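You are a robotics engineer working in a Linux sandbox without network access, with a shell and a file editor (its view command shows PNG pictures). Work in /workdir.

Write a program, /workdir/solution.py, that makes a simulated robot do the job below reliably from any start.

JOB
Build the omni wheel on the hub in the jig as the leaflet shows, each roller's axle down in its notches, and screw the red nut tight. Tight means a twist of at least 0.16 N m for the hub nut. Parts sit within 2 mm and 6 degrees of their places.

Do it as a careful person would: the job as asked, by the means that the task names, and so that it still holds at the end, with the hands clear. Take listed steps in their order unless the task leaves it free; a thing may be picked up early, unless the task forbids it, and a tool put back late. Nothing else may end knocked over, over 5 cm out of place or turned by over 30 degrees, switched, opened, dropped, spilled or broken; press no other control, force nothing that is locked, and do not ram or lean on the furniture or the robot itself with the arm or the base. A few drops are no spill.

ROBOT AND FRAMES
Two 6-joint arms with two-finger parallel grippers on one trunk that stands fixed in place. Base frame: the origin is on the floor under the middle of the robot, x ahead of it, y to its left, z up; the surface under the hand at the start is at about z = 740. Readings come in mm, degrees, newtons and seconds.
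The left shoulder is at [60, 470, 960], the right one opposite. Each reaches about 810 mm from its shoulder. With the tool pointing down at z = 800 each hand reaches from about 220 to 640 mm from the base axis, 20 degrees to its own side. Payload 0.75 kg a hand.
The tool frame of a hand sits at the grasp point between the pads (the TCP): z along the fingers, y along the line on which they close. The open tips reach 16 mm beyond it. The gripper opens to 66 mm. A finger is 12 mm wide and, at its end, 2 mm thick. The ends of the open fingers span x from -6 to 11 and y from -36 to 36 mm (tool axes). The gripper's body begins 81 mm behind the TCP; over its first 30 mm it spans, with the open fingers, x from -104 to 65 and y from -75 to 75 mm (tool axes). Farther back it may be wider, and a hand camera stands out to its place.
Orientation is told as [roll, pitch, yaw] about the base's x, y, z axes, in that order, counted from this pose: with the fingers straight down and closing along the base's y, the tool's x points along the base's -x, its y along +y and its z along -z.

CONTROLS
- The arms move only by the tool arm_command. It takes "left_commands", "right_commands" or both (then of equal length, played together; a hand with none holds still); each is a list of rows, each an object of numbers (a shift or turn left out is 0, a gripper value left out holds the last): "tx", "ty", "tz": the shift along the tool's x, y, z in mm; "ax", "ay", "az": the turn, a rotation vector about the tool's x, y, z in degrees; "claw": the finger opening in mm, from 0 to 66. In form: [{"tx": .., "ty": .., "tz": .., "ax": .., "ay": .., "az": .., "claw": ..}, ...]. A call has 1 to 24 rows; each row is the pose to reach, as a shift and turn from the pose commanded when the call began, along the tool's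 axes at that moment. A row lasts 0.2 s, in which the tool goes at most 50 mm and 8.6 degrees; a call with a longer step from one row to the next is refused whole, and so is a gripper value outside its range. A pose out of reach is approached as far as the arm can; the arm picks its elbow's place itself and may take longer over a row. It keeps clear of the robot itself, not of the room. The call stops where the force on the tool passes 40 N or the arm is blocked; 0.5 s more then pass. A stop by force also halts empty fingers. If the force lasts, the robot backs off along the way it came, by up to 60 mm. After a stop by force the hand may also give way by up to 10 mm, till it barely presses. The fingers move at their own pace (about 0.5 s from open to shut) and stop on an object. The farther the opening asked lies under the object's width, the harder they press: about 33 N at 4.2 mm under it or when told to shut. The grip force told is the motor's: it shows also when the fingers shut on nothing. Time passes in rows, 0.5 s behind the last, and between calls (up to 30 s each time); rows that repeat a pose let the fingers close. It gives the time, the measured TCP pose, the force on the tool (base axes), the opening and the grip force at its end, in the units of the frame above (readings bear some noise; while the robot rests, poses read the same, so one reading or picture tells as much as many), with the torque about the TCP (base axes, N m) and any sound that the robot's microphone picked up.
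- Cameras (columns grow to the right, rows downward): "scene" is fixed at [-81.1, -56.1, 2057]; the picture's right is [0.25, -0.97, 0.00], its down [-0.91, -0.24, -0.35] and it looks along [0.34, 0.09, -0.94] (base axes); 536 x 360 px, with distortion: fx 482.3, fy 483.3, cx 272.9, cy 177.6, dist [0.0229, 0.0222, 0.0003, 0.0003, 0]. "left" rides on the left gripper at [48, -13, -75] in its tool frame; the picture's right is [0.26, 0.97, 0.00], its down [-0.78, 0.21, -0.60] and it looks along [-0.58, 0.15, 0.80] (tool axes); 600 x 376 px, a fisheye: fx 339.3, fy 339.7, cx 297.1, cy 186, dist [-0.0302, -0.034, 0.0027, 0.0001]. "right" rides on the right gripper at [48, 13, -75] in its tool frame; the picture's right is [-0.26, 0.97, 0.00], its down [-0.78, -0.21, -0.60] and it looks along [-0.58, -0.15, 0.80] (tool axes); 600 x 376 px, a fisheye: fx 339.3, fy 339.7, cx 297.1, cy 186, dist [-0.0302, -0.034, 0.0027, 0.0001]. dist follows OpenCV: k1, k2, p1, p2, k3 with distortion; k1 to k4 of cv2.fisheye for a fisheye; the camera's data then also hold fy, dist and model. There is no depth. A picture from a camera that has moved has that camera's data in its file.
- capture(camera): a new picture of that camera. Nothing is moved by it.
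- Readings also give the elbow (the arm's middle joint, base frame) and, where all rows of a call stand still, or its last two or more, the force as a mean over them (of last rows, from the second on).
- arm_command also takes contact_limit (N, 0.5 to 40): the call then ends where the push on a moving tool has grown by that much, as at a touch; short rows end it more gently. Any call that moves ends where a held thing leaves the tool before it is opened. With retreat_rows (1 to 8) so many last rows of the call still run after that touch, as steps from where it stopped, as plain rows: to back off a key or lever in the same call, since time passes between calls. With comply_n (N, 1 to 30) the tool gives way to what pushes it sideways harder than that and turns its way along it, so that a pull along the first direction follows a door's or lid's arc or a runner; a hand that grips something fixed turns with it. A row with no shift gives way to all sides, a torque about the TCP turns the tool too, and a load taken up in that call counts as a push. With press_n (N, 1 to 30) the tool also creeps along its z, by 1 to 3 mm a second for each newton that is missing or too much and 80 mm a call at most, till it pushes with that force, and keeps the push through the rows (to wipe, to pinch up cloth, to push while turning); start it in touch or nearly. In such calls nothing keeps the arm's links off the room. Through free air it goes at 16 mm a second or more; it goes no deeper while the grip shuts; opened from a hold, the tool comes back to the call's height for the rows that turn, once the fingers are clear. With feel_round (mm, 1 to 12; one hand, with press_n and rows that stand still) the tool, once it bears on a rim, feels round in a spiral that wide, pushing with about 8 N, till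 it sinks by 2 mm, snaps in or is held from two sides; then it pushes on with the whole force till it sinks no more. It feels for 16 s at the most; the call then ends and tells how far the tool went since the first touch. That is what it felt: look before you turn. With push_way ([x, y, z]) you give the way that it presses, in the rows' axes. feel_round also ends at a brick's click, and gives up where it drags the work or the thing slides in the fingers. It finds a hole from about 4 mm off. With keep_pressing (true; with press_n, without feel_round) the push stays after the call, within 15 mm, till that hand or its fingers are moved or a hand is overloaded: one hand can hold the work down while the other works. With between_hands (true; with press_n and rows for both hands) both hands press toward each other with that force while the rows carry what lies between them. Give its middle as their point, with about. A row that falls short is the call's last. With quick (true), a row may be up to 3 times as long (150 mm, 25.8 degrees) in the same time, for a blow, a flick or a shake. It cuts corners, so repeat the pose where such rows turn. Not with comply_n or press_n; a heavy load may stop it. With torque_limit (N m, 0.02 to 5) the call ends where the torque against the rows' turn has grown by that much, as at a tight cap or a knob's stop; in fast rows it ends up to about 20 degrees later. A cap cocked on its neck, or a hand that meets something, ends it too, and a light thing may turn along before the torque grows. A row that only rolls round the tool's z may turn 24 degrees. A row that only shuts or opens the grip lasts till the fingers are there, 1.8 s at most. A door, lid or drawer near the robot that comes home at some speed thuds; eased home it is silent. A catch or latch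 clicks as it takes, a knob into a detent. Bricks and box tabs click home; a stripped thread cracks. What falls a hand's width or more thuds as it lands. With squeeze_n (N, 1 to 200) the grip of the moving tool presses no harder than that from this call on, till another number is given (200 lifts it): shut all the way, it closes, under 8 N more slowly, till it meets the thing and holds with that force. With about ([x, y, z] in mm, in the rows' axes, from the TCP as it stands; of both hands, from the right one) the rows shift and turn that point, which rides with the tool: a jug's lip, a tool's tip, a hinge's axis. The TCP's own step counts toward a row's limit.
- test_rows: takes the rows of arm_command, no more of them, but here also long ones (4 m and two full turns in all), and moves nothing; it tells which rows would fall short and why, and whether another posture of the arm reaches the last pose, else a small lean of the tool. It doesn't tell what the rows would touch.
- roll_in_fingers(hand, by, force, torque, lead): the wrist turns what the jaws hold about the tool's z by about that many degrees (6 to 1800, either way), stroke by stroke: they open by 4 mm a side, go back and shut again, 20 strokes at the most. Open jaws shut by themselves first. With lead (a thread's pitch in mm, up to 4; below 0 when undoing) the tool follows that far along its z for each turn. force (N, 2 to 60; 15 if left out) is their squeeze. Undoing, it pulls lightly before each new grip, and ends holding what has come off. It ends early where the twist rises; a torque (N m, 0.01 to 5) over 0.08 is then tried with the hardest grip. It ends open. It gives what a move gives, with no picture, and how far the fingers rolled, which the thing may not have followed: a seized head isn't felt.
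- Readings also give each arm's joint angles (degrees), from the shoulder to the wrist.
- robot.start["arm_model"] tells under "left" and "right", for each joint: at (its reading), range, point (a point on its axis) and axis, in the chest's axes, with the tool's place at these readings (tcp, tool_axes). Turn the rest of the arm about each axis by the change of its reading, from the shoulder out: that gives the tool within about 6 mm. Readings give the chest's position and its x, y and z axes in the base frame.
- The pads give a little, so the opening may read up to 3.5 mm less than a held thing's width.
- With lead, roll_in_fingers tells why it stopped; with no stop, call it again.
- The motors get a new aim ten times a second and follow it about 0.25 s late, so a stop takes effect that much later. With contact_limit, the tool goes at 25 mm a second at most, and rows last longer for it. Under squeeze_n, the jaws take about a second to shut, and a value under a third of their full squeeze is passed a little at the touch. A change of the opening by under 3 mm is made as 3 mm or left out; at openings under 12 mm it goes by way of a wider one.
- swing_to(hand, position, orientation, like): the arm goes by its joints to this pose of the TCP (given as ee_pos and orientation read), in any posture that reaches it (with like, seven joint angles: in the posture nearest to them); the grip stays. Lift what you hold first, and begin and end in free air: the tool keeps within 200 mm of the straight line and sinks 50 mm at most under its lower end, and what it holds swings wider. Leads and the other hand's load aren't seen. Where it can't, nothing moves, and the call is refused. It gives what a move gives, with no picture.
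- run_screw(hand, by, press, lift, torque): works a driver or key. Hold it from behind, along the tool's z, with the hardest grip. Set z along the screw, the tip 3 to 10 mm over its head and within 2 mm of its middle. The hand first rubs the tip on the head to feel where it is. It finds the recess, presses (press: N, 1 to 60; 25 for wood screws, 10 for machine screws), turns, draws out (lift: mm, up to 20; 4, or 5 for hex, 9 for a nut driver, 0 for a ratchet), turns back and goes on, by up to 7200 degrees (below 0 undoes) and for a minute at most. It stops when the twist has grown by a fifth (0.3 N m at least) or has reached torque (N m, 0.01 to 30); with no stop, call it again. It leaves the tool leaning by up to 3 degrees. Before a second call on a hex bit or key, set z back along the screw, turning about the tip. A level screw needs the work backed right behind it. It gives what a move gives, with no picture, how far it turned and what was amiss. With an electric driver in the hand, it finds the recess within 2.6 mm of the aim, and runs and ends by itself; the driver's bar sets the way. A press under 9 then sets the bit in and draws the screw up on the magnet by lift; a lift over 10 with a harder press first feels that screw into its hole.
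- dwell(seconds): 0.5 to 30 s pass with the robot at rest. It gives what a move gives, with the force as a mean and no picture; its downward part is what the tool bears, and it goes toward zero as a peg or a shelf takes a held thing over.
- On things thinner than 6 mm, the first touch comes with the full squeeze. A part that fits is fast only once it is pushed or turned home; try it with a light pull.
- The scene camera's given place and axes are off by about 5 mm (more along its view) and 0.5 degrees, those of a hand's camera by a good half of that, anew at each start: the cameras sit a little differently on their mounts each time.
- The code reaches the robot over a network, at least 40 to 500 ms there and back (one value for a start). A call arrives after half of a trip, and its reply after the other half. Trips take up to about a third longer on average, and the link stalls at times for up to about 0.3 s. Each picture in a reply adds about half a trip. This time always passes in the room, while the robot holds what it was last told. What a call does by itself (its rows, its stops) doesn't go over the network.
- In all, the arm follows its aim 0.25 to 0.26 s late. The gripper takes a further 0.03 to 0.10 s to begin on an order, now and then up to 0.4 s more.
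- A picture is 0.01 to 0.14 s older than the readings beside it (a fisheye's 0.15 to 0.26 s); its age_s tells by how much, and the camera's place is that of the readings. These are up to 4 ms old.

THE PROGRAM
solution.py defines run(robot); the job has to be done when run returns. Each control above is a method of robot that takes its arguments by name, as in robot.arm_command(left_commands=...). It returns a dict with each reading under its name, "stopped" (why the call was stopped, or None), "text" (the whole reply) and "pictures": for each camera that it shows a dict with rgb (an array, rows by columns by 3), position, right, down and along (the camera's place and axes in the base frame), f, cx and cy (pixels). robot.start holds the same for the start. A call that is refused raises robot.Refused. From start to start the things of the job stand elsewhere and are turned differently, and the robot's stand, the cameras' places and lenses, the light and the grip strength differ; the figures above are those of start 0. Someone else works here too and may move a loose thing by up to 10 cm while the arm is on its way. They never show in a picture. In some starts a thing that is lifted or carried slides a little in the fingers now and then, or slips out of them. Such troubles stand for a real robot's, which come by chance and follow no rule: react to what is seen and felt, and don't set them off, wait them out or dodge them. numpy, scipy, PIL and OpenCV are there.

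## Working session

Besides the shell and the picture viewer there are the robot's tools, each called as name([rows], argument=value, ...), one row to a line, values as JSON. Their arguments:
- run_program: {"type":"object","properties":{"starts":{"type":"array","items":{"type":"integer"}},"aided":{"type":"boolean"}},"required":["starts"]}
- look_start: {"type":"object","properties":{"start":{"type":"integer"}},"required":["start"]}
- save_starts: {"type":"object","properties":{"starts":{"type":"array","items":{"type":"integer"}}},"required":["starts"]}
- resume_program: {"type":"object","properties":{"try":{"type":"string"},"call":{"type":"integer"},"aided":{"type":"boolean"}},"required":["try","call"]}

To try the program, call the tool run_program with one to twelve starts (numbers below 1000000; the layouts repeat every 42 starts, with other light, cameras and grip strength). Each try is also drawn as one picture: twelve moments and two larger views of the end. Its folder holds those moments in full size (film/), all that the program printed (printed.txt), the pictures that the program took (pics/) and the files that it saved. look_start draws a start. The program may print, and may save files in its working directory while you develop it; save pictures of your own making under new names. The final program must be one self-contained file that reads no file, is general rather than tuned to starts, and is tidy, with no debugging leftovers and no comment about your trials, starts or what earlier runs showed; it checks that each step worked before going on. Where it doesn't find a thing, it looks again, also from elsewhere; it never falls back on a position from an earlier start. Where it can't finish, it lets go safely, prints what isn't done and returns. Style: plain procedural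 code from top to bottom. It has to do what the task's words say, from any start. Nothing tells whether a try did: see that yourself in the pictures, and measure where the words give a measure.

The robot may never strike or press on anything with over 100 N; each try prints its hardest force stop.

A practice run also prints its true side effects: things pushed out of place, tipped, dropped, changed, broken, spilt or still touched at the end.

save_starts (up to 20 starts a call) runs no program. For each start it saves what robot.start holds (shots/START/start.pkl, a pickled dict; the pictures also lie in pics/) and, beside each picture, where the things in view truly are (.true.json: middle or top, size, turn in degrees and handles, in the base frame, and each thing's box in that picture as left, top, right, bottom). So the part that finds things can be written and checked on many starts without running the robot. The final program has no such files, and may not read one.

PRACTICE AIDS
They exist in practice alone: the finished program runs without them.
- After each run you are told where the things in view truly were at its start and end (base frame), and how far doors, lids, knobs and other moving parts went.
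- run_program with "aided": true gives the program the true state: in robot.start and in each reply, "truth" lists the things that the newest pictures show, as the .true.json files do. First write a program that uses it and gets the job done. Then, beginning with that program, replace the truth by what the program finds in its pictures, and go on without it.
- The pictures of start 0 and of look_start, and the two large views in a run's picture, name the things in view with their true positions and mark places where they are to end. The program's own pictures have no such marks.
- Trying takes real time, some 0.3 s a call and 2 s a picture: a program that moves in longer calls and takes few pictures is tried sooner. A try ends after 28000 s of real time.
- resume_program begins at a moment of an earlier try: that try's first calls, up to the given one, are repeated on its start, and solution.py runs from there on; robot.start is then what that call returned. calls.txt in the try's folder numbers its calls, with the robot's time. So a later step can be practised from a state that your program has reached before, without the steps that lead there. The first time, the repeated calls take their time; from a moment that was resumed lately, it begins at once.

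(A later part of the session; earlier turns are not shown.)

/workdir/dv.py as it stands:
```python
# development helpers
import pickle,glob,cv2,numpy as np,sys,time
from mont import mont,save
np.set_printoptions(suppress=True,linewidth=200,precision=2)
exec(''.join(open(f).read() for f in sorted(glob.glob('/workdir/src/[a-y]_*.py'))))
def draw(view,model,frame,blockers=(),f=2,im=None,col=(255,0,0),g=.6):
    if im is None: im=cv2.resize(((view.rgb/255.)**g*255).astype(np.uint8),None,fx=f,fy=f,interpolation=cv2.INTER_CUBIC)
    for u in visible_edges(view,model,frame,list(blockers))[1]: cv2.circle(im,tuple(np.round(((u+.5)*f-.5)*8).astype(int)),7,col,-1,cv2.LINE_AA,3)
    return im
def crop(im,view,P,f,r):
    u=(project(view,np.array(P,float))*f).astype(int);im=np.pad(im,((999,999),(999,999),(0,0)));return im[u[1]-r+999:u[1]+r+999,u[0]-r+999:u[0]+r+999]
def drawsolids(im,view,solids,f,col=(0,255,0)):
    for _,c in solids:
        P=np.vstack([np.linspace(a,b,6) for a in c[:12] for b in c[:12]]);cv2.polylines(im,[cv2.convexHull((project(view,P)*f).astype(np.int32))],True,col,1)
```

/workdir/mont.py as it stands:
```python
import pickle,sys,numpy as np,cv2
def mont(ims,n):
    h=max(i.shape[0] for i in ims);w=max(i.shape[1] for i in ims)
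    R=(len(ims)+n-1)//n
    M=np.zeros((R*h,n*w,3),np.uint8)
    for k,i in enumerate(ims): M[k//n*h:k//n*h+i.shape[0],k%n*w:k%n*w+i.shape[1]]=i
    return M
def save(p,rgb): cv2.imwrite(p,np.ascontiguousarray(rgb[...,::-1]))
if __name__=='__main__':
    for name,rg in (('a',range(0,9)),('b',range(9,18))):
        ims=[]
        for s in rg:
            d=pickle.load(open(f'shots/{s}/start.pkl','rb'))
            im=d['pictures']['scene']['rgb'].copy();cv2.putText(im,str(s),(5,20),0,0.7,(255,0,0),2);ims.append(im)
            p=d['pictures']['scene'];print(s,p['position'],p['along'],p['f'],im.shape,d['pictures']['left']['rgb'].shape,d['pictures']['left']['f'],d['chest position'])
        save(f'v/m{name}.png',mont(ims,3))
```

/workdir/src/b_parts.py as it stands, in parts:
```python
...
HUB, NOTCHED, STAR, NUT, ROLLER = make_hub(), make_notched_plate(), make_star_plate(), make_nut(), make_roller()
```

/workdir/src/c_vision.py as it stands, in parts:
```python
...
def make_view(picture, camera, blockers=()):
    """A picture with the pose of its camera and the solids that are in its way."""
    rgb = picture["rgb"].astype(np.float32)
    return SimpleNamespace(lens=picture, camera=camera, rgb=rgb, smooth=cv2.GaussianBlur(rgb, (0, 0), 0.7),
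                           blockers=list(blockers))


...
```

```bash
cd /workdir; cut -c1-170 runs/014_start0/log.txt | head -150
```

```text
   3     6 calibrate left
   6    16  travel left <[427.2  45.4 889. ] y120.0 t5.0> err [-3.   0.5 -1.7] [0.3 0.3 0.1] j [-49.  54.  46.  -1.  75.  11.] True
   7    16  fit fingers #7 100 0.96 d [-3.3 -1.  -0.4] own [ 0.8 -3.4  0.4] rot [-0.1 -0.   0.2]
   7    16  fit hub #7 458 0.87 d [ 8.5  3.3 -4.7] own [ 8.4  3.3 -4.7] rot [ 2.  -0.9 -0.2]
   8    20  travel left <[431.5  37.9 859.7] y120.0 t5.0> err [-0.3  1.1 -1.2] [0.3 0.1 0.2] j [-49.  61.  40.   1.  75.  10.] True
   9    20  fit hub #9 441 0.88 d [-0.2  0.6  1.5] own [-0.2  0.6  1.5] rot [-0.  -0.2  0. ]
   9    20 -> True
   9    20 calibrate right
  12    30  travel left <[ 174.5  591.3 1014.4] y-134.8 t2.3> err [0.3 1.4 1.8] [ 0.1 -0.2  0. ] j [ 45. -25. 120.  -0.  85.   0.] True
  15    39  travel right <[422.7   4.9 887. ] y-120.0 t10.0> err [-1.5  0.3 -0.2] [0.1 0.2 0.3] j [52. 60. 36.  2. 74. -8.] True
  16    39  fit fingers #16 95 0.91 d [ 3.3 -1.   0.6] own [-0.8 -3.3 -0.4] rot [0.  0.  0.1]
  16    39  fit hub #16 411 0.80 d [-3.1  5.7  2. ] own [-3.6  5.4  2. ] rot [2.6 3.  1.3]
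  17    43  travel right <[425.1   9.1 856.8] y-120.0 t15.0> err [-0.5  0.6 -0. ] [-0.1 -0.3  0.2] j [51. 58. 46.  6. 61. -8.] True
  18    43  fit hub #18 351 0.77 d [1.  0.1 1.4] own [1.  0.1 1.4] rot [-0.1  0.1 -0.4]
  18    43 -> True
  18    43 survey
  21    52  travel right <[ 175.9 -589.9 1008.4] y138.0 t4.0> err [ 1.3 -0.3  2. ] [-0.1 -0.1  0.1] j [-45. -25. 120.  -0.  85.   0.] True
  22    52 === checkpoint 1
  22    52 locate notched plate
  24    61  travel right <[ 332.2 -216.   834.3] y-150.0 t5.0> err [ 0.6 -1.1  0.6] [0.1 0.  0. ] j [ 41.  26. 105.   4.  44.  11.] True
  25    61  fit notched plate #25 764 0.91 d [5.1 3.7 0.1] own [ 4.5 -4.4  0.1] rot [-1.1  0.2  1.3]
  25    61 -> notched plate[ 351. -204.  740.]
  25    61 plan_move notched plate[ 351. -204.  740.] [.] -> plan(right 2.5 g82 <[436.6  29.  771.5] y-0.4 t0.0>)
  25    61 rehearse plan(right 2.5 g82 <[436.6  29.  771.5] y-0.4 t0.0>)
  26    67  travel right <[436.   28.6 871. ] y-140.4 t15.0> err [0.4 0.7 0.2] [-0.1  0.2  0.1] j [53. 65. 28. -0. 72. 17.] True
  27    67  fit hub #27 221 0.74 d [-0.8 -0.5 -1.3] own [-0.8 -0.5 -1.3] rot [0.  0.5 0.7]
  28    69  travel right <[436.   28.6 838. ] y-140.4 t15.0> err [-0.6  1.3  1.2] [ 0.1  0.  -0.1] j [53. 67. 32.  0. 66. 16.] True
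  29    69  fit hub #29 266 0.73 d [0.1 0.1 0.9] own [0.1 0.1 0.9] rot [ 0.1 -0.3 -0.8]
  29    69 -> True
  29    69 take notched plate[ 351. -204.  740.] plan(right 2.5 g82 <[436.6  29.  771.5] y-0.4 t0.0>)
  31    76  travel right <[ 357.5 -216.7  816.4] y-58.5 t14.2> err [2.5 1.4 1.5] [ 0.2 -0.3  0.2] j [  31.   34.   99.   24.   49. -104.] True
  32    76  fit notched plate #32 672 0.91 d [2.5 1.2 1.8] own [ 1.5 -2.3  1.8] rot [-0.8  0.2  0.1]
  33    78  travel right <[ 356.4 -209.9  792.2] y-58.3 t13.6> err [3.4 0.2 1.5] [ 0.2 -0.3 -0.1] j [  32.   37.   99.   25.   45. -104.] True
  34    78  fit notched plate #34 593 0.89 d [-0.9 -0.1 -0.2] own [-0.2  0.8 -0.2] rot [-0.1  0.2 -0.2]
  35    80   nudge [-2.4  1.6 -6.6] got [-1.2  2.6 -6.2] rot [-0.1 -0.1 -0. ]
  36    81   nudge [-2.   0.8 -6.8] got [-1.   1.9 -6.8] rot [0.1 0.1 0. ]
  37    82   nudge [-1.8  0.5 -6.9] got [-2.1  0.7 -6.5] rot [0. 0. 0.]
  38    83   nudge [-0.8  1.  -6.9] got [-0.9  0.7 -6.5] rot [-0.  -0.1  0.1]
  39    84   nudge [-0.5  1.  -4.8] got [-1.1 -0.1 -6. ] rot [-0.   0.2 -0.1]
  39    84  glide right [ 3.3  0.  15.3] [ 352.5 -203.1  747.4] [-0.1  0.2 -1. ] 0 -> -1.0
  40    86  set_claw right 0 -> None
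  41    88  move_straight right [ 0.  0. 25.] -> True
  42    88  fit notched plate #42 491 0.88 d [-0.1 -0.   0. ] own [-0.   0.1  0. ] rot [-0.1  0.3  0.1]
  42    88 -> True
  42    88 seat_plate notched plate[ 350. -206.  763.] plan(right 2.5 g82 <[436.6  29.  771.5] y-0.4 t0.0>)
  44    94  travel right <[436.4  29.  848.5] y-140.3 t15.4> err [ 0.7 -0.7  1.7] [ 0.1 -0.   0.2] j [53. 65. 33. -1. 67. 17.] True
  45    94  fit notched plate #45 481 0.86 d [-0.1 -0.1 -0. ] own [-0.1 -0.1 -0. ] rot [-0.   0.1  0. ]
  46    96   nudge [ 0.1  0.6 -3.5] got [ 0.9 -0.1 -5.5] rot [-0.2  0.2 -0.1]
  47    97   nudge [-0.5  0.7 -3.5] got [-1.2  2.  -1.9] rot [ 0.1 -0.1  0. ]
  48    98   nudge [ 0.3 -0.7 -3.5] got [-0.8 -1.1 -7. ] rot [-0.2  0.1 -0. ]
  49    99   nudge [ 0.9  0.2 -3.5] got [-0.3  0.1 -2.4] rot [-0.1  0.1 -0. ]
  50   100   nudge [ 1.2  0.1 -3.5] got [ 0.1 -0.1 -6.2] rot [-0.3  0.2  0.1]
  51   101   nudge [ 1.1  0.2 -2.4] got [ 1.6  0.1 -1.1] rot [ 0.1 -0.2  0. ]
  52   102   nudge [-0.   0.1 -1.3] got [ 0.1  0.  -2.2] rot [-0.1  0.1 -0. ]
  52   102  glide right [ 5.6  0.1 20.8] [436.6  29.  771.5] [-0. -0. -1.] 32.0 -> 31.1
  53   103   nudge [-0.   0.  -3.5] got [ 0.2  0.5 -2.4] rot [-0.1  0.1 -0. ]
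  54   104   nudge [-0.  -0.  -3.5] got [0.8 0.7 0. ] rot [ 0.3 -0.2  0.1]
  55   106   nudge [-0.  -0.  -3.5] got [ 0.4  0.5 -0.1] rot [ 0.1 -0.2  0.1]
  56   106   nudge [-0.  -0.  -3.5] got [0.2 0.4 0.1] rot [ 0.1 -0.   0. ]
  57   108   nudge [-0.  -0.  -3.5] got [0.5 0.4 0. ] rot [ 0.1 -0.2  0. ]
  58   109   nudge [-0.  -0.  -3.5] got [ 0.1  0.3 -0.4] rot [ 0.3 -0.3 -0. ]
  59   110   nudge [-0.  -0.  -3.5] got [ -0.7  -1.2 -17.1] rot [-0.4  0.4 -0.1]
  60   111   nudge [-0.  -0.  -3.5] got [-0.3  0.  -2.1] rot [-0.1  0.  -0. ]
  61   112   nudge [-0.  -0.  -3.5] got [ 0.  -0.3 -4.1] rot [ 0.1 -0.   0. ]
  62   113   nudge [-0.  -0.  -3.5] got [-0.2 -0.3 -3.8] rot [-0.2  0.1 -0. ]
  62   113  glide right [ 5.6  0.1 20.8] [436.6  29.  771.5] [-0. -0. -1.] 0.5 -> 1.2
  62   113  let_go right 10
  63   114   set_claw right 43.7 -> None
  64   116   move_straight right [-4.3 -3.3 29.5] -> True
  65   116  fit notched plate #65 485 0.90 d [-0.7 -0.2  0.9] own [-0.7 -0.2  0.9] rot [-0.1 -0.2 -0.9]
  65   116 -> True
  65   116 === checkpoint 2
  65   116 locate roller
  68   126  travel right <[ 175.9 -589.3 1008.9] y138.2 t4.2> err [ 1.2 -0.4  2.6] [-0.4 -0.2  0.2] j [-45. -25. 120.  -0.  85.   0.] True
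  70   133  travel left <[629.4 274.9 816. ] y-179.8 t10.0> err [-0.4 -1.4 -2.5] [-0.1  0.1  0. ] j [-20.  67.  38.   3.  65. -21.] True
  71   133  fit roller #71 62 1.00 d [-1.   4.1  2.4] own [ 3.6 -2.2  2.4] rot [ 0.8 -0.  -3.4]
  71   133 -> roller[641. 276. 752.]
  71   133 plan_move roller[641. 276. 752.] [8] -> plan(left 0.5 g7 <[401.   -6.  782.5] y-135.4 t0.0>)
  71   133 take roller[641. 276. 752.] plan(left 0.5 g7 <[401.   -6.  782.5] y-135.4 t0.0>)
  72   137  travel left <[632.2 283.7 817.4] y-137.5 t10.8> err [ 0.1 -1.3  0.8] [ 0.  -0.  -0.3] j [-18.  65.  39.   1.  65. -60.] True
  73   137  fit roller #73 62 1.00 d [-0.8  0.2 -0.5] own [-0.7 -0.4 -0.3] rot [-0.7  0.   0.1]
  74   139  travel left <[636.  282.3 792.8] y-137.5 t10.6> err [-0.1 -1.6 -0.6] [ 0.3 -0.1 -0.1] j [-18.  69.  37.   1.  63. -60.] True
  75   139  fit roller #75 62 1.00 d [ 0.1 -0.   0.4] own [0.2 0.1 0.4] rot [ 0.7  0.  -0.1]
  76   141   nudge [ 1.7  0.1 -6.9] got [ 0.1  2.7 -8.9] rot [0.1 0.5 0. ]
  77   142   nudge [ 2.7 -2.3 -6.5] got [ 3.8 -2.  -6.7] rot [-0.2 -0.1  0.1]
  78   143   nudge [ 0.9 -1.3 -6.9] got [-0.2 -0.2 -7.4] rot [0.1 0.3 0. ]
  79   144   nudge [ 1.8 -1.5 -5.6] got [ 1.  -1.6 -5.4] rot [0. 0. 0.]
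  79   144  glide left [ 3.3  0.  15.3] [641.  276.  748.1] [ 0.2 -0.1 -1. ] 0 -> 0.3
  80   146  set_claw left 0 -> None
  81   148  move_straight left [ 0.  0. 25.] -> True
  82   148  fit roller #82 23 0.92 d [0.1 0.4 0.5] own [-0.1  0.3  0.5] rot [-0.4 -0.  -0.1]
  82   148  fit roller #82 23 0.92 d [0.1 0.4 0.5] own [-0.1  0.3  0.5] rot [-0.4 -0.  -0.1]
  82   148 -> True
  82   148 seat_roller roller[643. 275. 778.] plan(left 0.5 g7 <[401.   -6.  782.5] y-135.4 t0.0>)
  82   148  hover left <[402.5  -7.6 794.4] y134.8 t4.1> 27
  84   156   travel left <[402.5  -7.6 833.4] y134.8 t4.1> err [-0.2 -1.4  1.8] [-0.4  0.1  0.1] j [-55.  68.  30.   3.  79. -10.] True
  85   156   fit notched plate #85 513 0.89 d [-0.5  1.2  3.1] own [-0.5  1.2  3.1] rot [-0.5 -0.3 -0.7]
  85   156   fit roller #85 22 0.88 d [ 0.5 -0.2  0.1] own [-0.2  0.5  0.1] rot [-0.3  0.   0.1]
  85   156   fit roller #85 22 0.88 d [ 0.5 -0.2  0.1] own [-0.2  0.5  0.1] rot [-0.3  0.   0.1]
  86   158   travel left <[402.5  -7.6 821.4] y134.8 t4.1> err [-0.1 -0.  -3.1] [ 0.1 -0.   0.1] j [-55.  68.  34.   3.  75. -10.] True
  87   158   fit notched plate #87 491 0.86 d [-0.  -0.2  0. ] own [-0.  -0.2  0. ] rot [-0.1  0.  -0.1]
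  87   158   fit roller #87 23 0.92 d [ 0.4 -0.2  0.1] own [-0.2  0.5  0.1] rot [-0.3 -0.   0. ]
  87   158   fit roller #87 23 0.92 d [ 0.4 -0.2  0.1] own [-0.2  0.5  0.1] rot [-0.3 -0.   0. ]
  88   160   travel left <[402.5  -7.6 821.4] y134.8 t4.1> err [-1.9  1.4 -5.7] [0.3 0.4 0.1] j [-55.  67.  35.   3.  75. -10.] True
  89   160   fit notched plate #89 484 0.87 d [ 0.1  0.2 -0. ] own [ 0.1  0.2 -0. ] rot [ 0.1  0.  -0. ]
  89   160   fit roller #89 22 0.88 d [ 0.5 -0.2  0.1] own [-0.2  0.5  0.1] rot [-0.2  0.   0.2]
  89   160   fit roller #89 22 0.88 d [ 0.5 -0.2  0.1] own [-0.2  0.5  0.1] rot [-0.2  0.   0.2]
  90   163   travel left <[402.5  -7.6 821.4] y134.8 t4.1> err [-1.2  0.4 -1.1] [0.1 0.1 0.2] j [-55.  67.  34.   3.  75. -10.] True
  91   163   fit notched plate #91 492 0.85 d [-0.2  0.1 -0.1] own [-0.2  0.1 -0.1] rot [-0.1 -0.1  0. ]
  91   163   fit roller #91 23 0.92 d [ 0.5 -0.3 -0. ] own [-0.2  0.6 -0. ] rot [-0.3  0.   0.1]
  91   163   fit roller #91 23 0.92 d [ 0.5 -0.3 -0. ] own [-0.2  0.6 -0. ] rot [-0.3  0.   0.1]
  92   165   travel left <[402.5  -7.6 821.4] y134.8 t4.1> err [-0.3 -0.6  0.5] [-0.1 -0.   0.2] j [-55.  67.  34.   3.  75. -10.] True
  93   165   fit notched plate #93 505 0.89 d [ 0.1  0.  -0. ] own [ 0.1  0.  -0. ] rot [0.1 0.  0. ]
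  93   165   fit roller #93 22 0.88 d [ 0.5 -0.3  0.1] own [-0.2  0.6  0.1] rot [-0.1  0.  -0.1]
  93   165   fit roller #93 22 0.88 d [ 0.5 -0.3  0.1] own [-0.2  0.5  0.1] rot [-0.2  0.  -0.1]
  93   165 -> False
  93   165 put_down left <[641.  276.1 752. ] y131.6 t0.8>
  95   174  travel left <[641.4 279.2 781.7] y-137.4 t10.2> err [-0.5 -1.2  3.1] [ 0.  -0.1 -0.3] j [-18.  71.  35.  -0.  63. -59.] True
  96   175   nudge [ 0.3  0.9 -5. ] got [-0.6  0.7 -7.1] rot [0.1 0.2 0. ]
  97   176   nudge [ 0.8  0.4 -5. ] got [-1.5  1.3 -8.9] rot [ 0.2  0.6 -0.1]
  98   177   nudge [ 1.9 -0.6 -5. ] got [ 3.6 -0.5 -4.1] rot [-0.2 -0.3 -0. ]
  99   178   nudge [-0.6 -0.2 -5. ] got [ 1.1 -0.1 -1.8] rot [-0.  -0.3  0.1]
 100   179   nudge [-1.5 -0.1 -5. ] got [ 0.7 -0.4 -0.7] rot [-0.2 -0.4 -0. ]
 100   179  glide left [ 3.   0.  11.7] [641.  276.1 752. ] [-0. -0. -1.] -14 -> -1.5
 100   179  let_go left 10
 101   180   set_claw left 33.1 -> None
 102   182   move_straight left [-3.3  1.8 29.8] -> True
 102   182 locate roller
 103   186  travel left <[630.8 275.9 816. ] y-180.0 t10.0> err [1.4 1.7 0.3] [-0.2 -0.   0.4] j [-20.  66.  38.   6.  66. -21.] True
 104   186  fit roller #104 62 1.00 d [ 1.9 -0.7 -1.1] own [-1.8 -0.8 -1.1] rot [ 0.7 -0.  -3.3]
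 104   186 -> roller[646. 275. 752.]
 104   186 plan_move roller[646. 275. 752.] [8] -> plan(left 0.6 g7 <[401.5  64.7 782.5] y134.6 t0.0>)
 104   186 take roller[646. 275. 752.] plan(left 0.6 g7 <[401.5  64.7 782.5] y134.6 t0.0>)
 105   191  travel left <[636.8 282.7 817.3] y-137.5 t10.9> err [-0.1 -2.1  1.6] [ 0.1 -0.2 -0.2] j [-18.  66.  38.   1.  64. -59.] True
 106   191  fit roller #106 62 1.00 d [-1.2  0.1 -0.7] own [-1.  -0.9 -0.5] rot [-0.9 -0.  -0.1]
 107   193  travel left <[640.3 281.2 792.8] y-137.7 t10.6> err [-2.2 -0.8 -2. ] [ 0.2  0.3 -0.1] j [-18.  69.  37.  -0.  63. -58.] True
 108   193  fit roller #108 61 0.98 d [ 0.6 -0.1  0.5] own [0.6 0.4 0.4] rot [0.2 0.  0.1]
 109   195   nudge [ 3.6 -0.3 -6.5] got [ 4.1  0.5 -7.9] rot [-0.  -0.1 -0. ]
 110   196   nudge [ 1.6 -1.2 -6.7] got [ 1.4 -0.4 -6.7] rot [0.  0.1 0. ]
 111   197   nudge [ 1.4 -1.3 -6.8] got [ 1.9 -0.9 -6.4] rot [0.  0.  0.1]
 112   198   nudge [ 0.7 -1.  -6.1] got [ 1.2 -1.  -6.1] rot [0. 0. 0.]
 112   198  glide left [ 3.3  0.  15.3] [645.8 274.8 748.1] [ 0.2 -0.1 -1. ] 0 -> -0.1
 113   200  set_claw left 0 -> None
 114   202  move_straight left [ 0.  0. 25.] -> True
 115   202  fit roller #115 23 0.85 d [1.  1.1 0.4] own [-0.1  1.5  0.5] rot [-0.3 -0.  -0. ]
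 115   202  fit roller #115 23 0.88 d [1.  1.1 0.4] own [-0.1  1.5  0.4] rot [-0.2  0.   0.1]
 115   202 -> True
 115   202 seat_roller roller[644. 274. 774.] plan(left 0.6 g7 <[401.5  64.7 782.5] y134.6 t0.0>)
 115   202  hover left <[399.   62.2 793.3] y44.8 t4.9> 27
 119   216   travel left <[399.   62.2 832.3] y44.8 t4.9> err [ 2.  -0.4  2.2] [-0.3 -0.3  0.1] j [-49.  55.  55.  -3.  69.  88.] True
```

```bash
cd /workdir; cat >> dv.py <<'E'
MODELS={m.name:m for m in (HUB,NOTCHED,STAR,NUT,ROLLER)}
def load(run):
    run=glob.glob('/workdir/runs/'+run)[0]
    return (run,*pickle.load(open(run+'/log.pkl','rb')))
def getview(run,F,fits):
    n,c=F['pic']
    pics=sorted(glob.glob(run+'/pics/*_%s.png'%c))
    for p in pics:
        import json
        if p.endswith('%03d_%s.png'%(n,c)): break
    else: raise Exception(pics)
    lens=dict(F['lens'],rgb=cv2.imread(p)[...,::-1].copy());return make_view(lens,F['camera'],F['vb'])
def show(specs,f=4,r=200,n=3,g=.6,model=None):
    ims=[]
    for run,k in specs:
        run,fits,_,_=load(run);Fs=[F for F in fits if F['pic'][0]==k and F['model'] in MODELS]
        v=getview(run,Fs[0],fits);im=None
        for F in Fs:
            v.camera=F['camera'];v.blockers=F['vb'];im=draw(v,MODELS[F['model']],F['pose'],F['blockers'],f,im,g=g,col=(255,0,0) if F['model']=='roller' else (0,255,0))
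        im=crop(im,v,F['pose'][:3,3],f,r).copy() if r else im
        cv2.putText(im,run[-10:]+' #%d'%k,(5,15),0,.5,(255,255,0),1);ims.append(im)
    save('v/a.png',mont(ims,n))
E
ls runs/014_start0/pics | head -8; grep -n "fit roller" runs/014_start0/log.txt | tail -8 | cut -c1-120; grep -v nudge runs/014_start8/log.txt | cut -c1-170 | sed -n 30,75p
```

```text
000_left.json
000_left.png
000_right.json
000_right.png
000_scene.json
000_scene.png
004_scene.json
004_scene.png
184: 141   252  fit roller #141 61 0.98 d [ 2.   1.3 -1.3] own [-0.5 -2.3 -1.3] rot [ 1.6 -0.  -2.9]
189: 143   256  fit roller #143 61 0.98 d [ 0.3 -0.5  0.8] own [ 0.7 -0.1  0.7] rot [ 1.  -0.  -0.2]
191: 145   258  fit roller #145 58 0.91 d [-0.1 -0.   0.7] own [ 0.1 -0.1  0.7] rot [ 0.5 -0.  -0.3]
199: 152   267  fit roller #152 29 0.94 d [ 0.   0.3 -0.1] own [-0.2  0.2 -0.1] rot [-0.1 -0.   0. ]
205: 156   277   fit roller #156 27 0.84 d [-0.   0.1  0.1] own [ 0.  -0.1  0.1] rot [-0.2 -0.  -0. ]
208: 158   279   fit roller #158 29 0.91 d [-0. -0.  0.] own [0. 0. 0.] rot [ 0.  -0.  -0.1]
214: 161   282  fit roller #161 29 0.94 d [ 0.1 -0.1 -0.1] own [-0.1  0.1 -0.1] rot [-0.1 -0.   0. ]
228: 171   293   fit roller #171 37 0.76 d [-0.2 -0.8  0.1] own [-0.2 -0.8  0.1] rot [-0.8 -0.  -0. ]
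  31    71 take notched plate[ 298. -232.  740.] plan(right 3.6 g70 <[400.8  94.9 771.5] y-1.1 t0.1>)
  34    83  travel right <[ 310.8 -208.1  812.7] y-119.2 t20.1> err [0.4 1.1 0.7] [ 0.2 -0.2  0.1] j [ 50.  37.  96.  -6.  65. -12.] True
  35    83  fit notched plate #35 629 0.90 d [-2.5  6.1 -0.8] own [ 1.   6.5 -0.8] rot [ 2.6  0.9 -0.2]
  36    84  travel right <[ 306.  -211.   789.3] y-118.4 t19.8> err [1.  1.9 1.3] [ 0.2 -0.5 -0. ] j [ 49.  39.  97.  -4.  61. -14.] True
  37    84  fit notched plate #37 562 0.89 d [ 1.3 -0.7 -0.1] own [ 0.8 -1.3 -0.1] rot [-0.  -0.3 -0.1]
  42    89  glide right [ 3.3  0.  15.3] [ 296.6 -226.7  747.8] [-0.2 -0.3 -0.9] 0 -> 0.5
  43    91  set_claw right 0 -> None
  44    92  move_straight right [ 0.  0. 25.] -> True
  45    92  fit notched plate #45 479 0.91 d [-0.1 -0.3  0.7] own [-0.2 -0.2  0.8] rot [-0.  -0.1  0. ]
  45    92 -> True
  45    92 seat_plate notched plate[ 297. -227.  762.] plan(right 3.6 g70 <[400.8  94.9 771.5] y-1.1 t0.1>)
  48   103  travel right <[394.1  91.1 846.2] y28.8 t20.1> err [ 1.6 -0.1 -0.1] [-0.1  0.4 -0.2] j [  63.   65.   36.  -11.   61. -147.] True
  49   103  fit notched plate #49 460 0.87 d [-0.  -0.  -0.1] own [ 0.   0.  -0.1] rot [-0.  -0.1  0. ]
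  55   108  glide right [ 0.6 -0.  20.8] [400.8  94.9 771.5] [-0. -0. -1.] 32.0 -> 32.2
  69   119  glide right [ 0.6 -0.  20.8] [400.8  94.9 771.5] [-0. -0. -1.] 0.5 -> 3.8
  69   119  let_go right 10
  70   120   set_claw right 43.3 -> None
  71   122   move_straight right [-6.5 -3.7 29. ] -> True
  72   122  fit notched plate #72 571 0.88 d [ 0.2 -0.5  0.1] own [-0.2  0.5  0.1] rot [0.1 0.  0.7]
  72   122 -> False
  72   122 locate notched plate
  72   122 -> notched plate[401.  94. 775.]
  72   122 plan_move notched plate[401.  94. 775.] [.] -> plan(left 1.7 g85 <[400.8  94.9 771.5] y-1.1 t0.1>)
  72   122 rehearse plan(left 1.7 g85 <[400.8  94.9 771.5] y-1.1 t0.1>)
  77   140  travel right <[ 196.3 -578.4 1011.8] y129.7 t1.2> err [-0.1 -0.3  3.8] [-0.1  0.   0.2] j [-45. -25. 119.  -0.  86.  -0.] True
  80   149  travel left <[402.9  92.3 869.4] y128.9 t0.1> err [-2.2  1.7 -3.3] [0.5 0.2 0. ] j [-50.  51.  57.   1.  76.   0.] True
  81   149  fit hub #81 133 0.85 d [0.4 0.8 0.5] own [0.4 0.8 0.5] rot [-0.1 -0.  -0. ]
  82   150  travel left <[402.9  92.3 836.4] y128.9 t0.1> err [ 0.6 -1.6  2.4] [ 0.  -0.2  0. ] j [-49.  53.  58.   1.  71.   0.] True
  83   150  fit hub #83 122 0.88 d [-0.7  0.   0.2] own [-0.7 -0.   0.2] rot [0.  0.1 0.1]
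  83   150 -> True
  83   150 take notched plate[401.  94. 775.] plan(left 1.7 g85 <[400.8  94.9 771.5] y-1.1 t0.1>)
  84   152  travel left <[403.   91.9 851.8] y129.6 t0.1> err [-0.4  0.3 -1.6] [ 0.3  0.2 -0.4] j [-49.  52.  58.   0.  73.   0.] True
  85   152  fit notched plate #85 616 0.91 d [-0.3  1.5 -0.4] own [-1.5 -0.3 -0.4] rot [ 0.4 -0.1  0.2]
  86   154  travel left <[402.4  93.5 826.8] y129.8 t0.5> err [ 1.1 -1.3  2.1] [-0.4 -0.1 -0.4] j [-49.  53.  60.   0.  69.   0.] True
  87   154  fit notched plate #87 572 0.91 d [-0.6  0.1 -1.1] own [-0.1 -0.6 -1.1] rot [-0.1  0.1 -0. ]
  92   158  glide left [ 3.3  0.  15.3] [400.1  96.  781.4] [ 0. -0. -1.] 0 -> -0.0
  93   160  set_claw left 0 -> None
  94   161  move_straight left [ 0.  0. 25.] -> True
  95   161  fit notched plate #95 470 0.92 d [-0.1  0.1  1.3] own [-0.1 -0.1  1.3] rot [ 0.2  0.  -0.1]
  95   161 -> True
  95   161 seat_plate notched plate[399.  96. 797.] plan(left 1.7 g85 <[400.8  94.9 771.5] y-1.1 t0.1>)
  96   164  travel left <[401.9  93.5 845.7] y129.1 t0.2> err [ 0.8 -0.7 -0.5] [ 0.1 -0.  -0.2] j [-49.  52.  59.   0.  72.   1.] True
  97   164  fit notched plate #97 460 0.89 d [ 0.  0. -0.] own [-0.  0. -0.] rot [-0. -0.  0.]
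 104   170  glide left [ 1.8  0.1 18.7] [400.8  94.9 771.5] [-0. -0. -1.] 32.0 -> 32.3
 119   182  glide left [ 1.8  0.1 18.7] [400.8  94.9 771.5] [-0. -0. -1.] 0.5 -> 3.1
 119   182  let_go left 10
```

```bash
cd /workdir; python3 -c "
from dv import *
show([('014_start0',k) for k in (75,85,93,152,161,171)],f=3,r=230)
"; grep -v nudge runs/014_start4/log.txt | cut -c1-210 | sed -n 36,200p | grep -v "travel\|set_claw\|move_str" | head -90
```

```text
  39    74  fit notched plate #39 419 0.94 d [-0.5 -0.4 -0.2] own [-0.6 -0.2 -0.2] rot [0.1 0.  0.2]
  39    74 -> True
  39    74 seat_plate notched plate[ 329. -349.  763.] plan(right 1.1 g48 <[ 444.9 -180.7  771.5] y0.1 t0.1>)
  41    77  fit notched plate #41 417 0.93 d [ 0. -0. -0.] own [ 0. -0. -0.] rot [-0. -0.  0.]
  48    84  glide right [ 3.2 -0.  20.9] [ 444.9 -180.7  771.5] [-0. -0. -1.] 32.0 -> 30.9
  68   102  glide right [ 3.2 -0.  20.9] [ 444.9 -180.7  771.5] [-0. -0. -1.] 0.5 -> 1.5
  68   102  let_go right 10
  69   103    !! arm_command stopped in row 1 (right hand): the force on the tool passed its limit at 40 N (the readings are from after the stop); the commanded pose is now the measured one ["right joints allow
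  72   106  fit notched plate #72 510 0.91 d [-0.8  0.3  2.5] own [-0.8  0.3  2.5] rot [ 0.  -0.3  0. ]
  72   106 -> False
  72   106 locate notched plate
  72   106 -> notched plate[ 444. -180.  775.]
  72   106 plan_move notched plate[ 444. -180.  775.] [.] -> plan(right 1.0 g66 <[ 444.9 -180.7  771.5] y0.1 t0.1>)
  72   106 rehearse plan(right 1.0 g66 <[ 444.9 -180.7  771.5] y0.1 t0.1>)
  74   108  fit hub #74 119 0.79 d [ 0.4 -0.8  1.4] own [ 0.4 -0.8  1.4] rot [-1.1 -0.3 -0.2]
  76   110  fit hub #76 117 0.87 d [-0.5 -0.3  0.4] own [-0.5 -0.3  0.4] rot [0.1 0.2 0.2]
  76   110 -> True
  76   110 take notched plate[ 444. -180.  775.] plan(right 1.0 g66 <[ 444.9 -180.7  771.5] y0.1 t0.1>)
  78   112  fit notched plate #78 566 0.93 d [ 0.6  0.3 -1.4] own [ 0.6  0.3 -1.4] rot [ 0.6  0.1 -0. ]
  80   113  fit notched plate #80 528 0.92 d [ 0.1 -0.3 -0.3] own [ 0.1 -0.3 -0.3] rot [ 0.1 -0.   0.1]
  85   118  glide right [ 3.3  0.  15.3] [ 444.8 -180.4  781.6] [ 0.  0. -1.] 0 -> -1.5
  88   122  fit notched plate #88 414 0.91 d [-1.  -0.7  0.2] own [-1.  -0.7  0.3] rot [-0.1  0.1  0.2]
  88   122 -> True
  88   122 seat_plate notched plate[ 443. -182.  799.] plan(right 1.0 g66 <[ 444.9 -180.7  771.5] y0.1 t0.1>)
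  90   124  fit notched plate #90 411 0.91 d [-0.  0. -0.] own [-0.  0. -0.] rot [-0.  0.  0.]
  97   131  glide right [ 3.  -0.1 18.9] [ 444.9 -180.7  771.5] [-0. -0. -1.] 32.0 -> 31.9
 116   149   !! arm_command stopped in row 1 (right hand): the force on the tool passed its limit at 40 N (the readings are from after the stop); the commanded pose is now the measured one ["right joints allow 
 117   150  glide right [ 3.  -0.1 18.9] [ 444.9 -180.7  771.5] [-0. -0. -1.] 0.5 -> 2.4
 117   150  let_go right 10
 120   152  fit notched plate #120 534 0.93 d [-0.5  0.2  0.5] own [-0.5  0.2  0.5] rot [ 0.7 -0.2 -0.1]
 120   152 -> False
 120   152 locate notched plate
 120   152 -> notched plate[ 444. -181.  774.]
 120   152 plan_move notched plate[ 444. -181.  774.] [.] -> plan(right 1.0 g66 <[ 444.9 -180.7  771.5] y0.1 t0.1>)
 120   152 rehearse plan(right 1.0 g66 <[ 444.9 -180.7  771.5] y0.1 t0.1>)
 122   155  fit hub #122 111 0.74 d [ 0.5  0.4 -0.5] own [ 0.5  0.4 -0.5] rot [-0.   0.  -0.1]
 124   156  fit hub #124 109 0.78 d [-0.2 -0.6  0.8] own [-0.2 -0.6  0.8] rot [ 0.1 -0.1  0.1]
 124   156 -> True
 124   156 take notched plate[ 444. -181.  774.] plan(right 1.0 g66 <[ 444.9 -180.7  771.5] y0.1 t0.1>)
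 126   158  fit notched plate #126 576 0.93 d [ 0.4  0.5 -0.7] own [ 0.4  0.5 -0.7] rot [-0.1 -0.2 -0.2]
 128   160  fit notched plate #128 535 0.92 d [-0.4 -0.2 -0. ] own [-0.4 -0.2 -0. ] rot [0.  0.  0.1]
 133   165  glide right [ 3.3  0.  15.3] [ 444.5 -180.3  780.5] [ 0.  0. -1.] 0 -> 0.0
 136   168  fit notched plate #136 405 0.90 d [-0.9 -0.6  0.1] own [-0.9 -0.6  0.1] rot [-0.  -0.   0.2]
 136   168 -> True
 136   168 seat_plate notched plate[ 443. -181.  797.] plan(right 1.0 g66 <[ 444.9 -180.7  771.5] y0.1 t0.1>)
 138   170  fit notched plate #138 403 0.89 d [ 0. -0.  0.] own [ 0. -0.  0.] rot [ 0.  0. -0.]
 146   178  glide right [ 3.1 -0.1 18.9] [ 444.9 -180.7  771.5] [-0. -0. -1.] 32.0 -> 31.9
 169   198   !! arm_command stopped in row 1 (right hand): the force on the tool passed its limit at 42 N (the readings are from after the stop); the commanded pose is now the measured one ["right joints allow 
 170   199  glide right [ 3.1 -0.1 18.9] [ 444.9 -180.7  771.5] [-0. -0. -1.] 0.5 -> 2.0
 170   199  let_go right 10
 173   202  fit notched plate #173 519 0.91 d [-0.5  0.3  0.4] own [-0.5  0.3  0.4] rot [ 0.6 -0.3 -0.1]
 173   202 -> True
 173   202 === checkpoint 2
 173   202 locate roller
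 175   205  fit roller #175 62 1.00 d [-0.4  0.9  1. ] own [1.  0.2 1. ] rot [-0.2 -0.  -0.7]
 175   205 -> roller[ 570. -269.  752.]
 175   205 plan_move roller[ 570. -269.  752.] [8] -> plan(right -0.1 g8 <[ 480.2 -145.3  782.6] y45.1 t0.1>)
 175   205 take roller[ 570. -269.  752.] plan(right -0.1 g8 <[ 480.2 -145.3  782.6] y45.1 t0.1>)
 177   208  fit roller #177 62 1.00 d [-0.2 -0.1 -0.4] own [ 0.  -0.2 -0.4] rot [-0.8 -0.  -0.1]
 179   210  fit roller #179 62 1.00 d [-0.2 -0.2  0.2] own [ 0.1 -0.3  0.2] rot [ 0.  -0.   0.2]
 185   215  glide right [ 3.3  0.  15.3] [ 569.2 -269.4  748. ] [-0. -0. -1.] 0 -> -5.4
 188   219  fit roller #188 15 0.94 d [ 1.3 -0.6 -2.2] own [ 0.9  1.1 -2.1] rot [-0.1 -0.   0.1]
 188   219  fit roller #188 17 0.59 d [-1.7  0.1  6.3] own [-0.5 -1.7  6.2] rot [-0.7  0.   0.2]
 188   219 -> True
 188   219 seat_roller roller[ 569. -271.  776.] plan(right -0.1 g8 <[ 480.2 -145.3  782.6] y45.1 t0.1>)
 188   219  hover right <[ 483.1 -146.2  787.9] y134.8 t14.9> 27
 190   223   fit notched plate #190 414 0.89 d [-2.   0.7  0.4] own [-2.   0.7  0.4] rot [ 1.8  0.6 -0.8]
 190   223   fit roller #190 5 0.18 d [-1.6 -2.2 -0.2] own [ 2.6  0.4 -1. ] rot [0.2 0.  0. ]
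 190   223   fit roller #190 4 0.22 d [8.1 0.2 8.3] own [-3.2  5.9  9.5] rot [ 0.2 -0.   0. ]
 192   225   fit notched plate #192 406 0.90 d [0.2 0.  0.1] own [0.2 0.  0.1] rot [ 0.  -0.2  0.1]
 192   225   fit roller #192 7 0.25 d [-0.4 -2.7 -2.5] own [ 1.5  1.6 -3. ] rot [-0.4 -0.  -0. ]
 192   225   fit roller #192 15 0.39 d [ 3.3  7.5 -9.2] own [-9.8 -2.9 -6.9] rot [-0.2  0.   0.3]
 194   227   fit notched plate #194 408 0.90 d [-0.1 -0.2 -0.2] own [-0.1 -0.2 -0.2] rot [-0. -0.  0.]
 194   227   fit roller #194 8 0.27 d [-2.8 -1.9  0.9] own [ 3.4 -0.6  0. ] rot [-0.   0.  -0.1]
 194   227   fit roller #194 17 0.44 d [ 3.2  9.2 -7.1] own [-10.3  -4.2  -4.5] rot [-0.  -0.   0.1]
 196   228   fit notched plate #196 408 0.91 d [0.1 0.1 0. ] own [0.1 0.1 0. ] rot [0. 0. 0.]
 196   228   fit roller #196 4 0.14 d [-2.2 -2.2 -0.7] own [ 2.9 -0.  -1.5] rot [-0.2 -0.  -0. ]
 196   228   fit roller #196 11 0.31 d [ 4.1  7.7 -7.5] own [-10.   -2.5  -5. ] rot [-0.   0.   0.2]
 198   230   fit notched plate #198 409 0.90 d [-0.1  0.1 -0. ] own [-0.1  0.1 -0. ] rot [ 0.  0. -0.]
 198   230   fit roller #198 4 0.14 d [-1.  -2.9 -0.8] own [ 2.4  1.4 -1.5] rot [-0.2  0.   0.1]
 198   230   fit roller #198 10 0.27 d [-6.5 -3.8 -7.2] own [ 5.1 -1.9 -8.9] rot [ 0.4 -0.   0.1]
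 198   230 -> False
 198   230 put_down right <[ 569.6 -269.1  752. ] y104.3 t0.2>
 205   240  glide right [2.7 0.  5.5] [ 569.6 -269.1  752. ] [-0. -0. -1.] -14 -> -1.6
 205   240  let_go right 10
 207   243 locate roller
 209   245  fit roller #209 61 0.98 d [ 1.2 -0.2 -0.4] own [-0.5 -1.1 -0.4] rot [-0.4 -0.  -1.4]
 209   245 -> roller[ 571. -268.  752.]
 209   245 plan_move roller[ 571. -268.  752.] [8] -> plan(right -0.1 g8 <[ 480.2 -145.3  782.6] y45.1 t0.1>)
 209   245 take roller[ 571. -268.  752.] plan(right -0.1 g8 <[ 480.2 -145.3  782.6] y45.1 t0.1>)Traceback (most recent call last):
  File "<string>", line 3, in <module>
    show([('014_start0',k) for k in (75,85,93,152,161,171)],f=3,r=230)
    ~~~~^^^^^^^^^^^^^^^^^^^^^^^^^^^^^^^^^^^^^^^^^^^^^^^^^^^^^^^^^^^^^^
  File "/workdir/dv.py", line 31, in show
    v=getview(run,Fs[0],fits);im=None
  File "/workdir/dv.py", line 25, in getview
    else: raise Exception(pics)
          ^^^^^^^^^^^^^^^^^^^^^
Exception: ['/workdir/runs/014_start0/pics/000_left.png', '/workdir/runs/014_start0/pics/010_left.png', '/workdir/runs/014_start0/pics/012_left.png', '/workdir/runs/014_start0/pics/091_left.png', '/workdir/runs/014_start0/pics/093_left.png', '/workdir/runs/014_start0/pics/095_left.png', '/workdir/runs/014_start0/pics/103_left.png', '/workdir/runs/014_start0/pics/107_left.png', '/workdir/runs/014_start0/pics/109_left.png', '/workdir/runs/014_start0/pics/112_left.png', '/workdir/runs/014_start0/pics/114_left.png', '/workdir/runs/014_start0/pics/116_left.png', '/workdir/runs/014_start0/pics/129_left.png', '/workdir/runs/014_start0/pics/132_left.png', '/workdir/runs/014_start0/pics/134_left.png', '/workdir/runs/014_start0/pics/142_left.png', '/workdir/runs/014_start0/pics/148_left.png', '/workdir/runs/014_start0/pics/150_left.png',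 '/workdir/runs/014_start0/pics/152_left.png', '/workdir/runs/014_start0/pics/154_left.png', '/workdir/runs/014_start0/pics/156_left.png', '/workdir/runs/014_start0/pics/171_left.png', '/workdir/runs/014_start0/pics/174_left.png', '/workdir/runs/014_start0/pics/176_left.png', '/workdir/runs/014_start0/pics/183_left.png', '/workdir/runs/014_start0/pics/188_left.png', '/workdir/runs/014_start0/pics/190_left.png', '/workdir/runs/014_start0/pics/193_left.png', '/workdir/runs/014_start0/pics/204_left.png']
```

View /workdir/v/a.png

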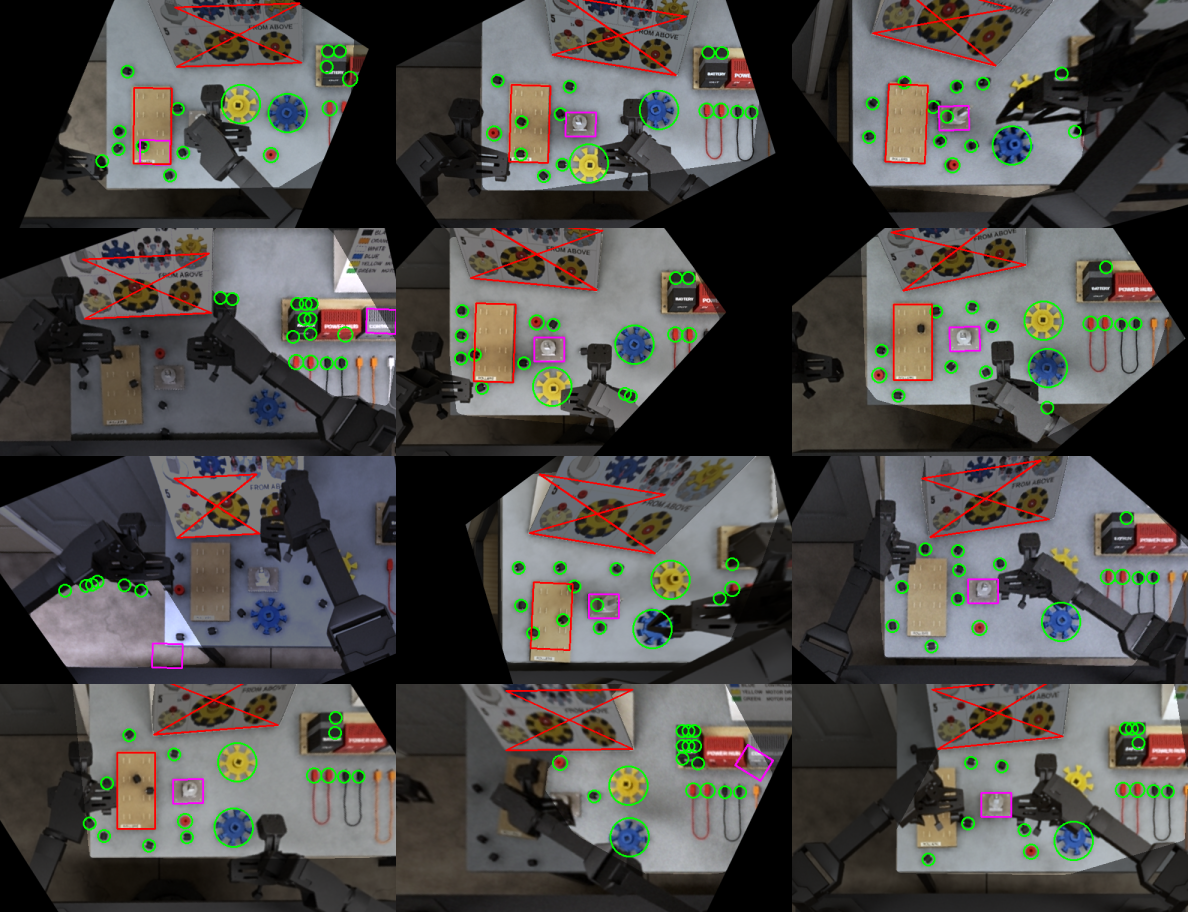

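```bash
cd /workdir; python3 - <<'E'
s=open('dv.py').read()
old=s[s.index("    pics=sorted("):s.index("    lens=dict(")]
s=s.replace(old,"""    pics=sorted((p for p in glob.glob(run+'/pics/*.png') if '/000_' not in p),key=lambda p:int(p.split('/')[-1].split('_')[0]))
    caps=sorted(CAPS[run]);p=pics[len(pics)-len(caps)+caps.index(n)]
""").replace("    return (run,*pickle.load(open(run+'/log.pkl','rb')))","    L=pickle.load(open(run+'/log.pkl','rb'));CAPS[run]=L[2];return (run,*L)").replace("def load(run):","CAPS={}\ndef load(run):")
open('dv.py','w').write(s)
E
python3 -c "
from dv import *
show([('014_start0',k) for k in (75,85,161,171)]+[('014_start4',k) for k in (188,192)],f=3,r=210)
"; head -30 runs/014_start4/calls.txt | cut -c1-150; python3 -c "
from dv import *
r,f,m,t=load('014_start4')
for x in m:
    if 48<=x[0]<=70: print(x[0],x[3]['right_ee_pos'],x[3]['right_force'],x[3]['right_wrist_torque'])
print([x for x in m if x[0]==69][0][3]['text'])
"
```

```text
1 2.7 s swing_to
2 5.1 s swing_to
3 5.2 s capture
4 10.4 s arm_command
5 13.7 s arm_command
6 13.8 s capture
7 16.8 s arm_command
8 17.0 s capture
9 21.1 s arm_command
10 24.6 s arm_command
11 28.7 s arm_command
12 32.5 s arm_command
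13 34.0 s arm_command
14 34.2 s capture
15 36.7 s arm_command
16 36.9 s capture
17 41.0 s arm_command
18 44.8 s arm_command
19 46.5 s arm_command
20 46.6 s capture
21 51.2 s arm_command
22 53.9 s arm_command
23 54.1 s capture
24 58.8 s arm_command
25 59.0 s capture
26 60.6 s arm_command
27 60.8 s capture
28 64.0 s arm_command
29 64.2 s capture
30 65.9 s arm_command
48 [444.4, -166.3, 819.8] [-3.8, -1.9, 3.2] [-0.2, 0.19, 0.02]
49 [444.5, -165.9, 816.5] [-2.4, -1.3, 3.4] [-0.19, 0.21, -0.01]
50 [444.5, -165.4, 813.6] [0.7, 1.4, 4.7] [-0.21, 0.25, 0.01]
51 [444.0, -166.1, 807.7] [-6.6, -4.9, 1.3] [0.18, -0.28, 0.02]
52 [444.4, -165.5, 806.5] [-0.9, 0.7, 4.1] [-0.2, 0.23, -0.02]
53 [444.4, -166.0, 801.8] [-4.8, -3.2, 3.4] [-0.03, 0.16, -0.04]
54 [444.1, -166.1, 798.9] [-1.7, -0.8, 3.1] [-0.18, 0.29, -0.01]
55 [444.5, -165.7, 795.4] [-1.5, -0.5, 3.5] [-0.21, 0.24, -0.01]
56 [444.4, -165.7, 792.8] [-1.3, 0.0, 5.1] [-0.1, 0.23, -0.06]
57 [444.6, -165.6, 792.5] [-4.8, -3.1, 9.7] [-0.22, 0.34, -0.04]
58 [445.1, -165.2, 791.5] [-5.5, -3.3, 12.2] [-0.18, 0.41, -0.05]
59 [445.3, -165.1, 791.2] [-4.6, -2.8, 14.8] [-0.21, 0.36, -0.03]
60 [445.4, -165.0, 791.0] [-6.3, -3.4, 15.6] [-0.18, 0.4, 0.0]
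61 [445.6, -165.2, 790.8] [-7.8, -5.2, 18.9] [-0.17, 0.45, 0.01]
62 [445.7, -165.2, 790.7] [-4.0, -3.1, 22.1] [-0.18, 0.55, -0.04]
63 [445.8, -165.1, 790.6] [-3.7, -3.0, 24.3] [-0.25, 0.5, -0.03]
64 [445.9, -165.1, 790.5] [-5.6, -3.0, 26.4] [-0.28, 0.62, 0.01]
65 [445.9, -165.1, 790.5] [-4.6, -3.9, 27.6] [-0.25, 0.62, 0.03]
66 [445.9, -165.0, 790.5] [-6.1, -4.6, 29.4] [-0.28, 0.63, 0.01]
67 [445.9, -165.0, 790.5] [-10.5, -7.8, 30.5] [-0.3, 0.59, -0.05]
68 [446.0, -164.9, 790.4] [-9.8, -7.0, 31.9] [-0.33, 0.63, 0.0]
69 [446.7, -163.9, 791.3] [-1.9, -3.1, -0.9] [0.17, -0.18, -0.04]
70 [447.0, -164.0, 791.2] [-1.4, -0.6, 5.3] [-0.2, 0.29, -0.04]
time_s: 103.0
left_ee_pos: [180.1, 590.9, 1012.6]
left_orientation: [0.0, 0.0, 45.3]
left_force: [0.7, 0.5, 0.3]
left_mean force: [0.23, -0.03, 0.31]
left_wrist_torque: [-0.04, 0.02, 0.01]
left_gripper_width: 49.9
left_gripper_force: 0.0
left_joint angles: [-45.2, -36.1, 0.0, 130.9, 0.0, 85.2, 0.0]
left_elbow: [-31.1, 379.2, 1236.9]
right_ee_pos: [446.7, -163.9, 791.3]
right_orientation: [-0.7, 2.9, 25.8]
right_force: [-1.9, -3.1, -0.9]
right_mean force: [-8.77, -6.6, 32.15]
right_wrist_torque: [0.17, -0.18, -0.04]
right_gripper_width: 40.9
right_gripper_force: 0.0
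right_joint angles: [38.4, 42.0, 0.0, 78.4, 0.0, 62.6, 12.6]
right_elbow: [251.9, -317.9, 1143.0]
right joints allow a turn about the tool's z of: [160.0, -180.0]
chest position: [-0.1, -0.1, 960.1]
chest axes: [[1.0, 0.0, 0.0001], [0.0, 1.0, 0.0], [-0.0001, 0.0, 1.0]]
stops so far: 1, the hardest at 40 N
stopped in row 1 (right hand): the force on the tool passed its limit at 40 N (the readings are from after the stop); the commanded pose is now the measured one
```

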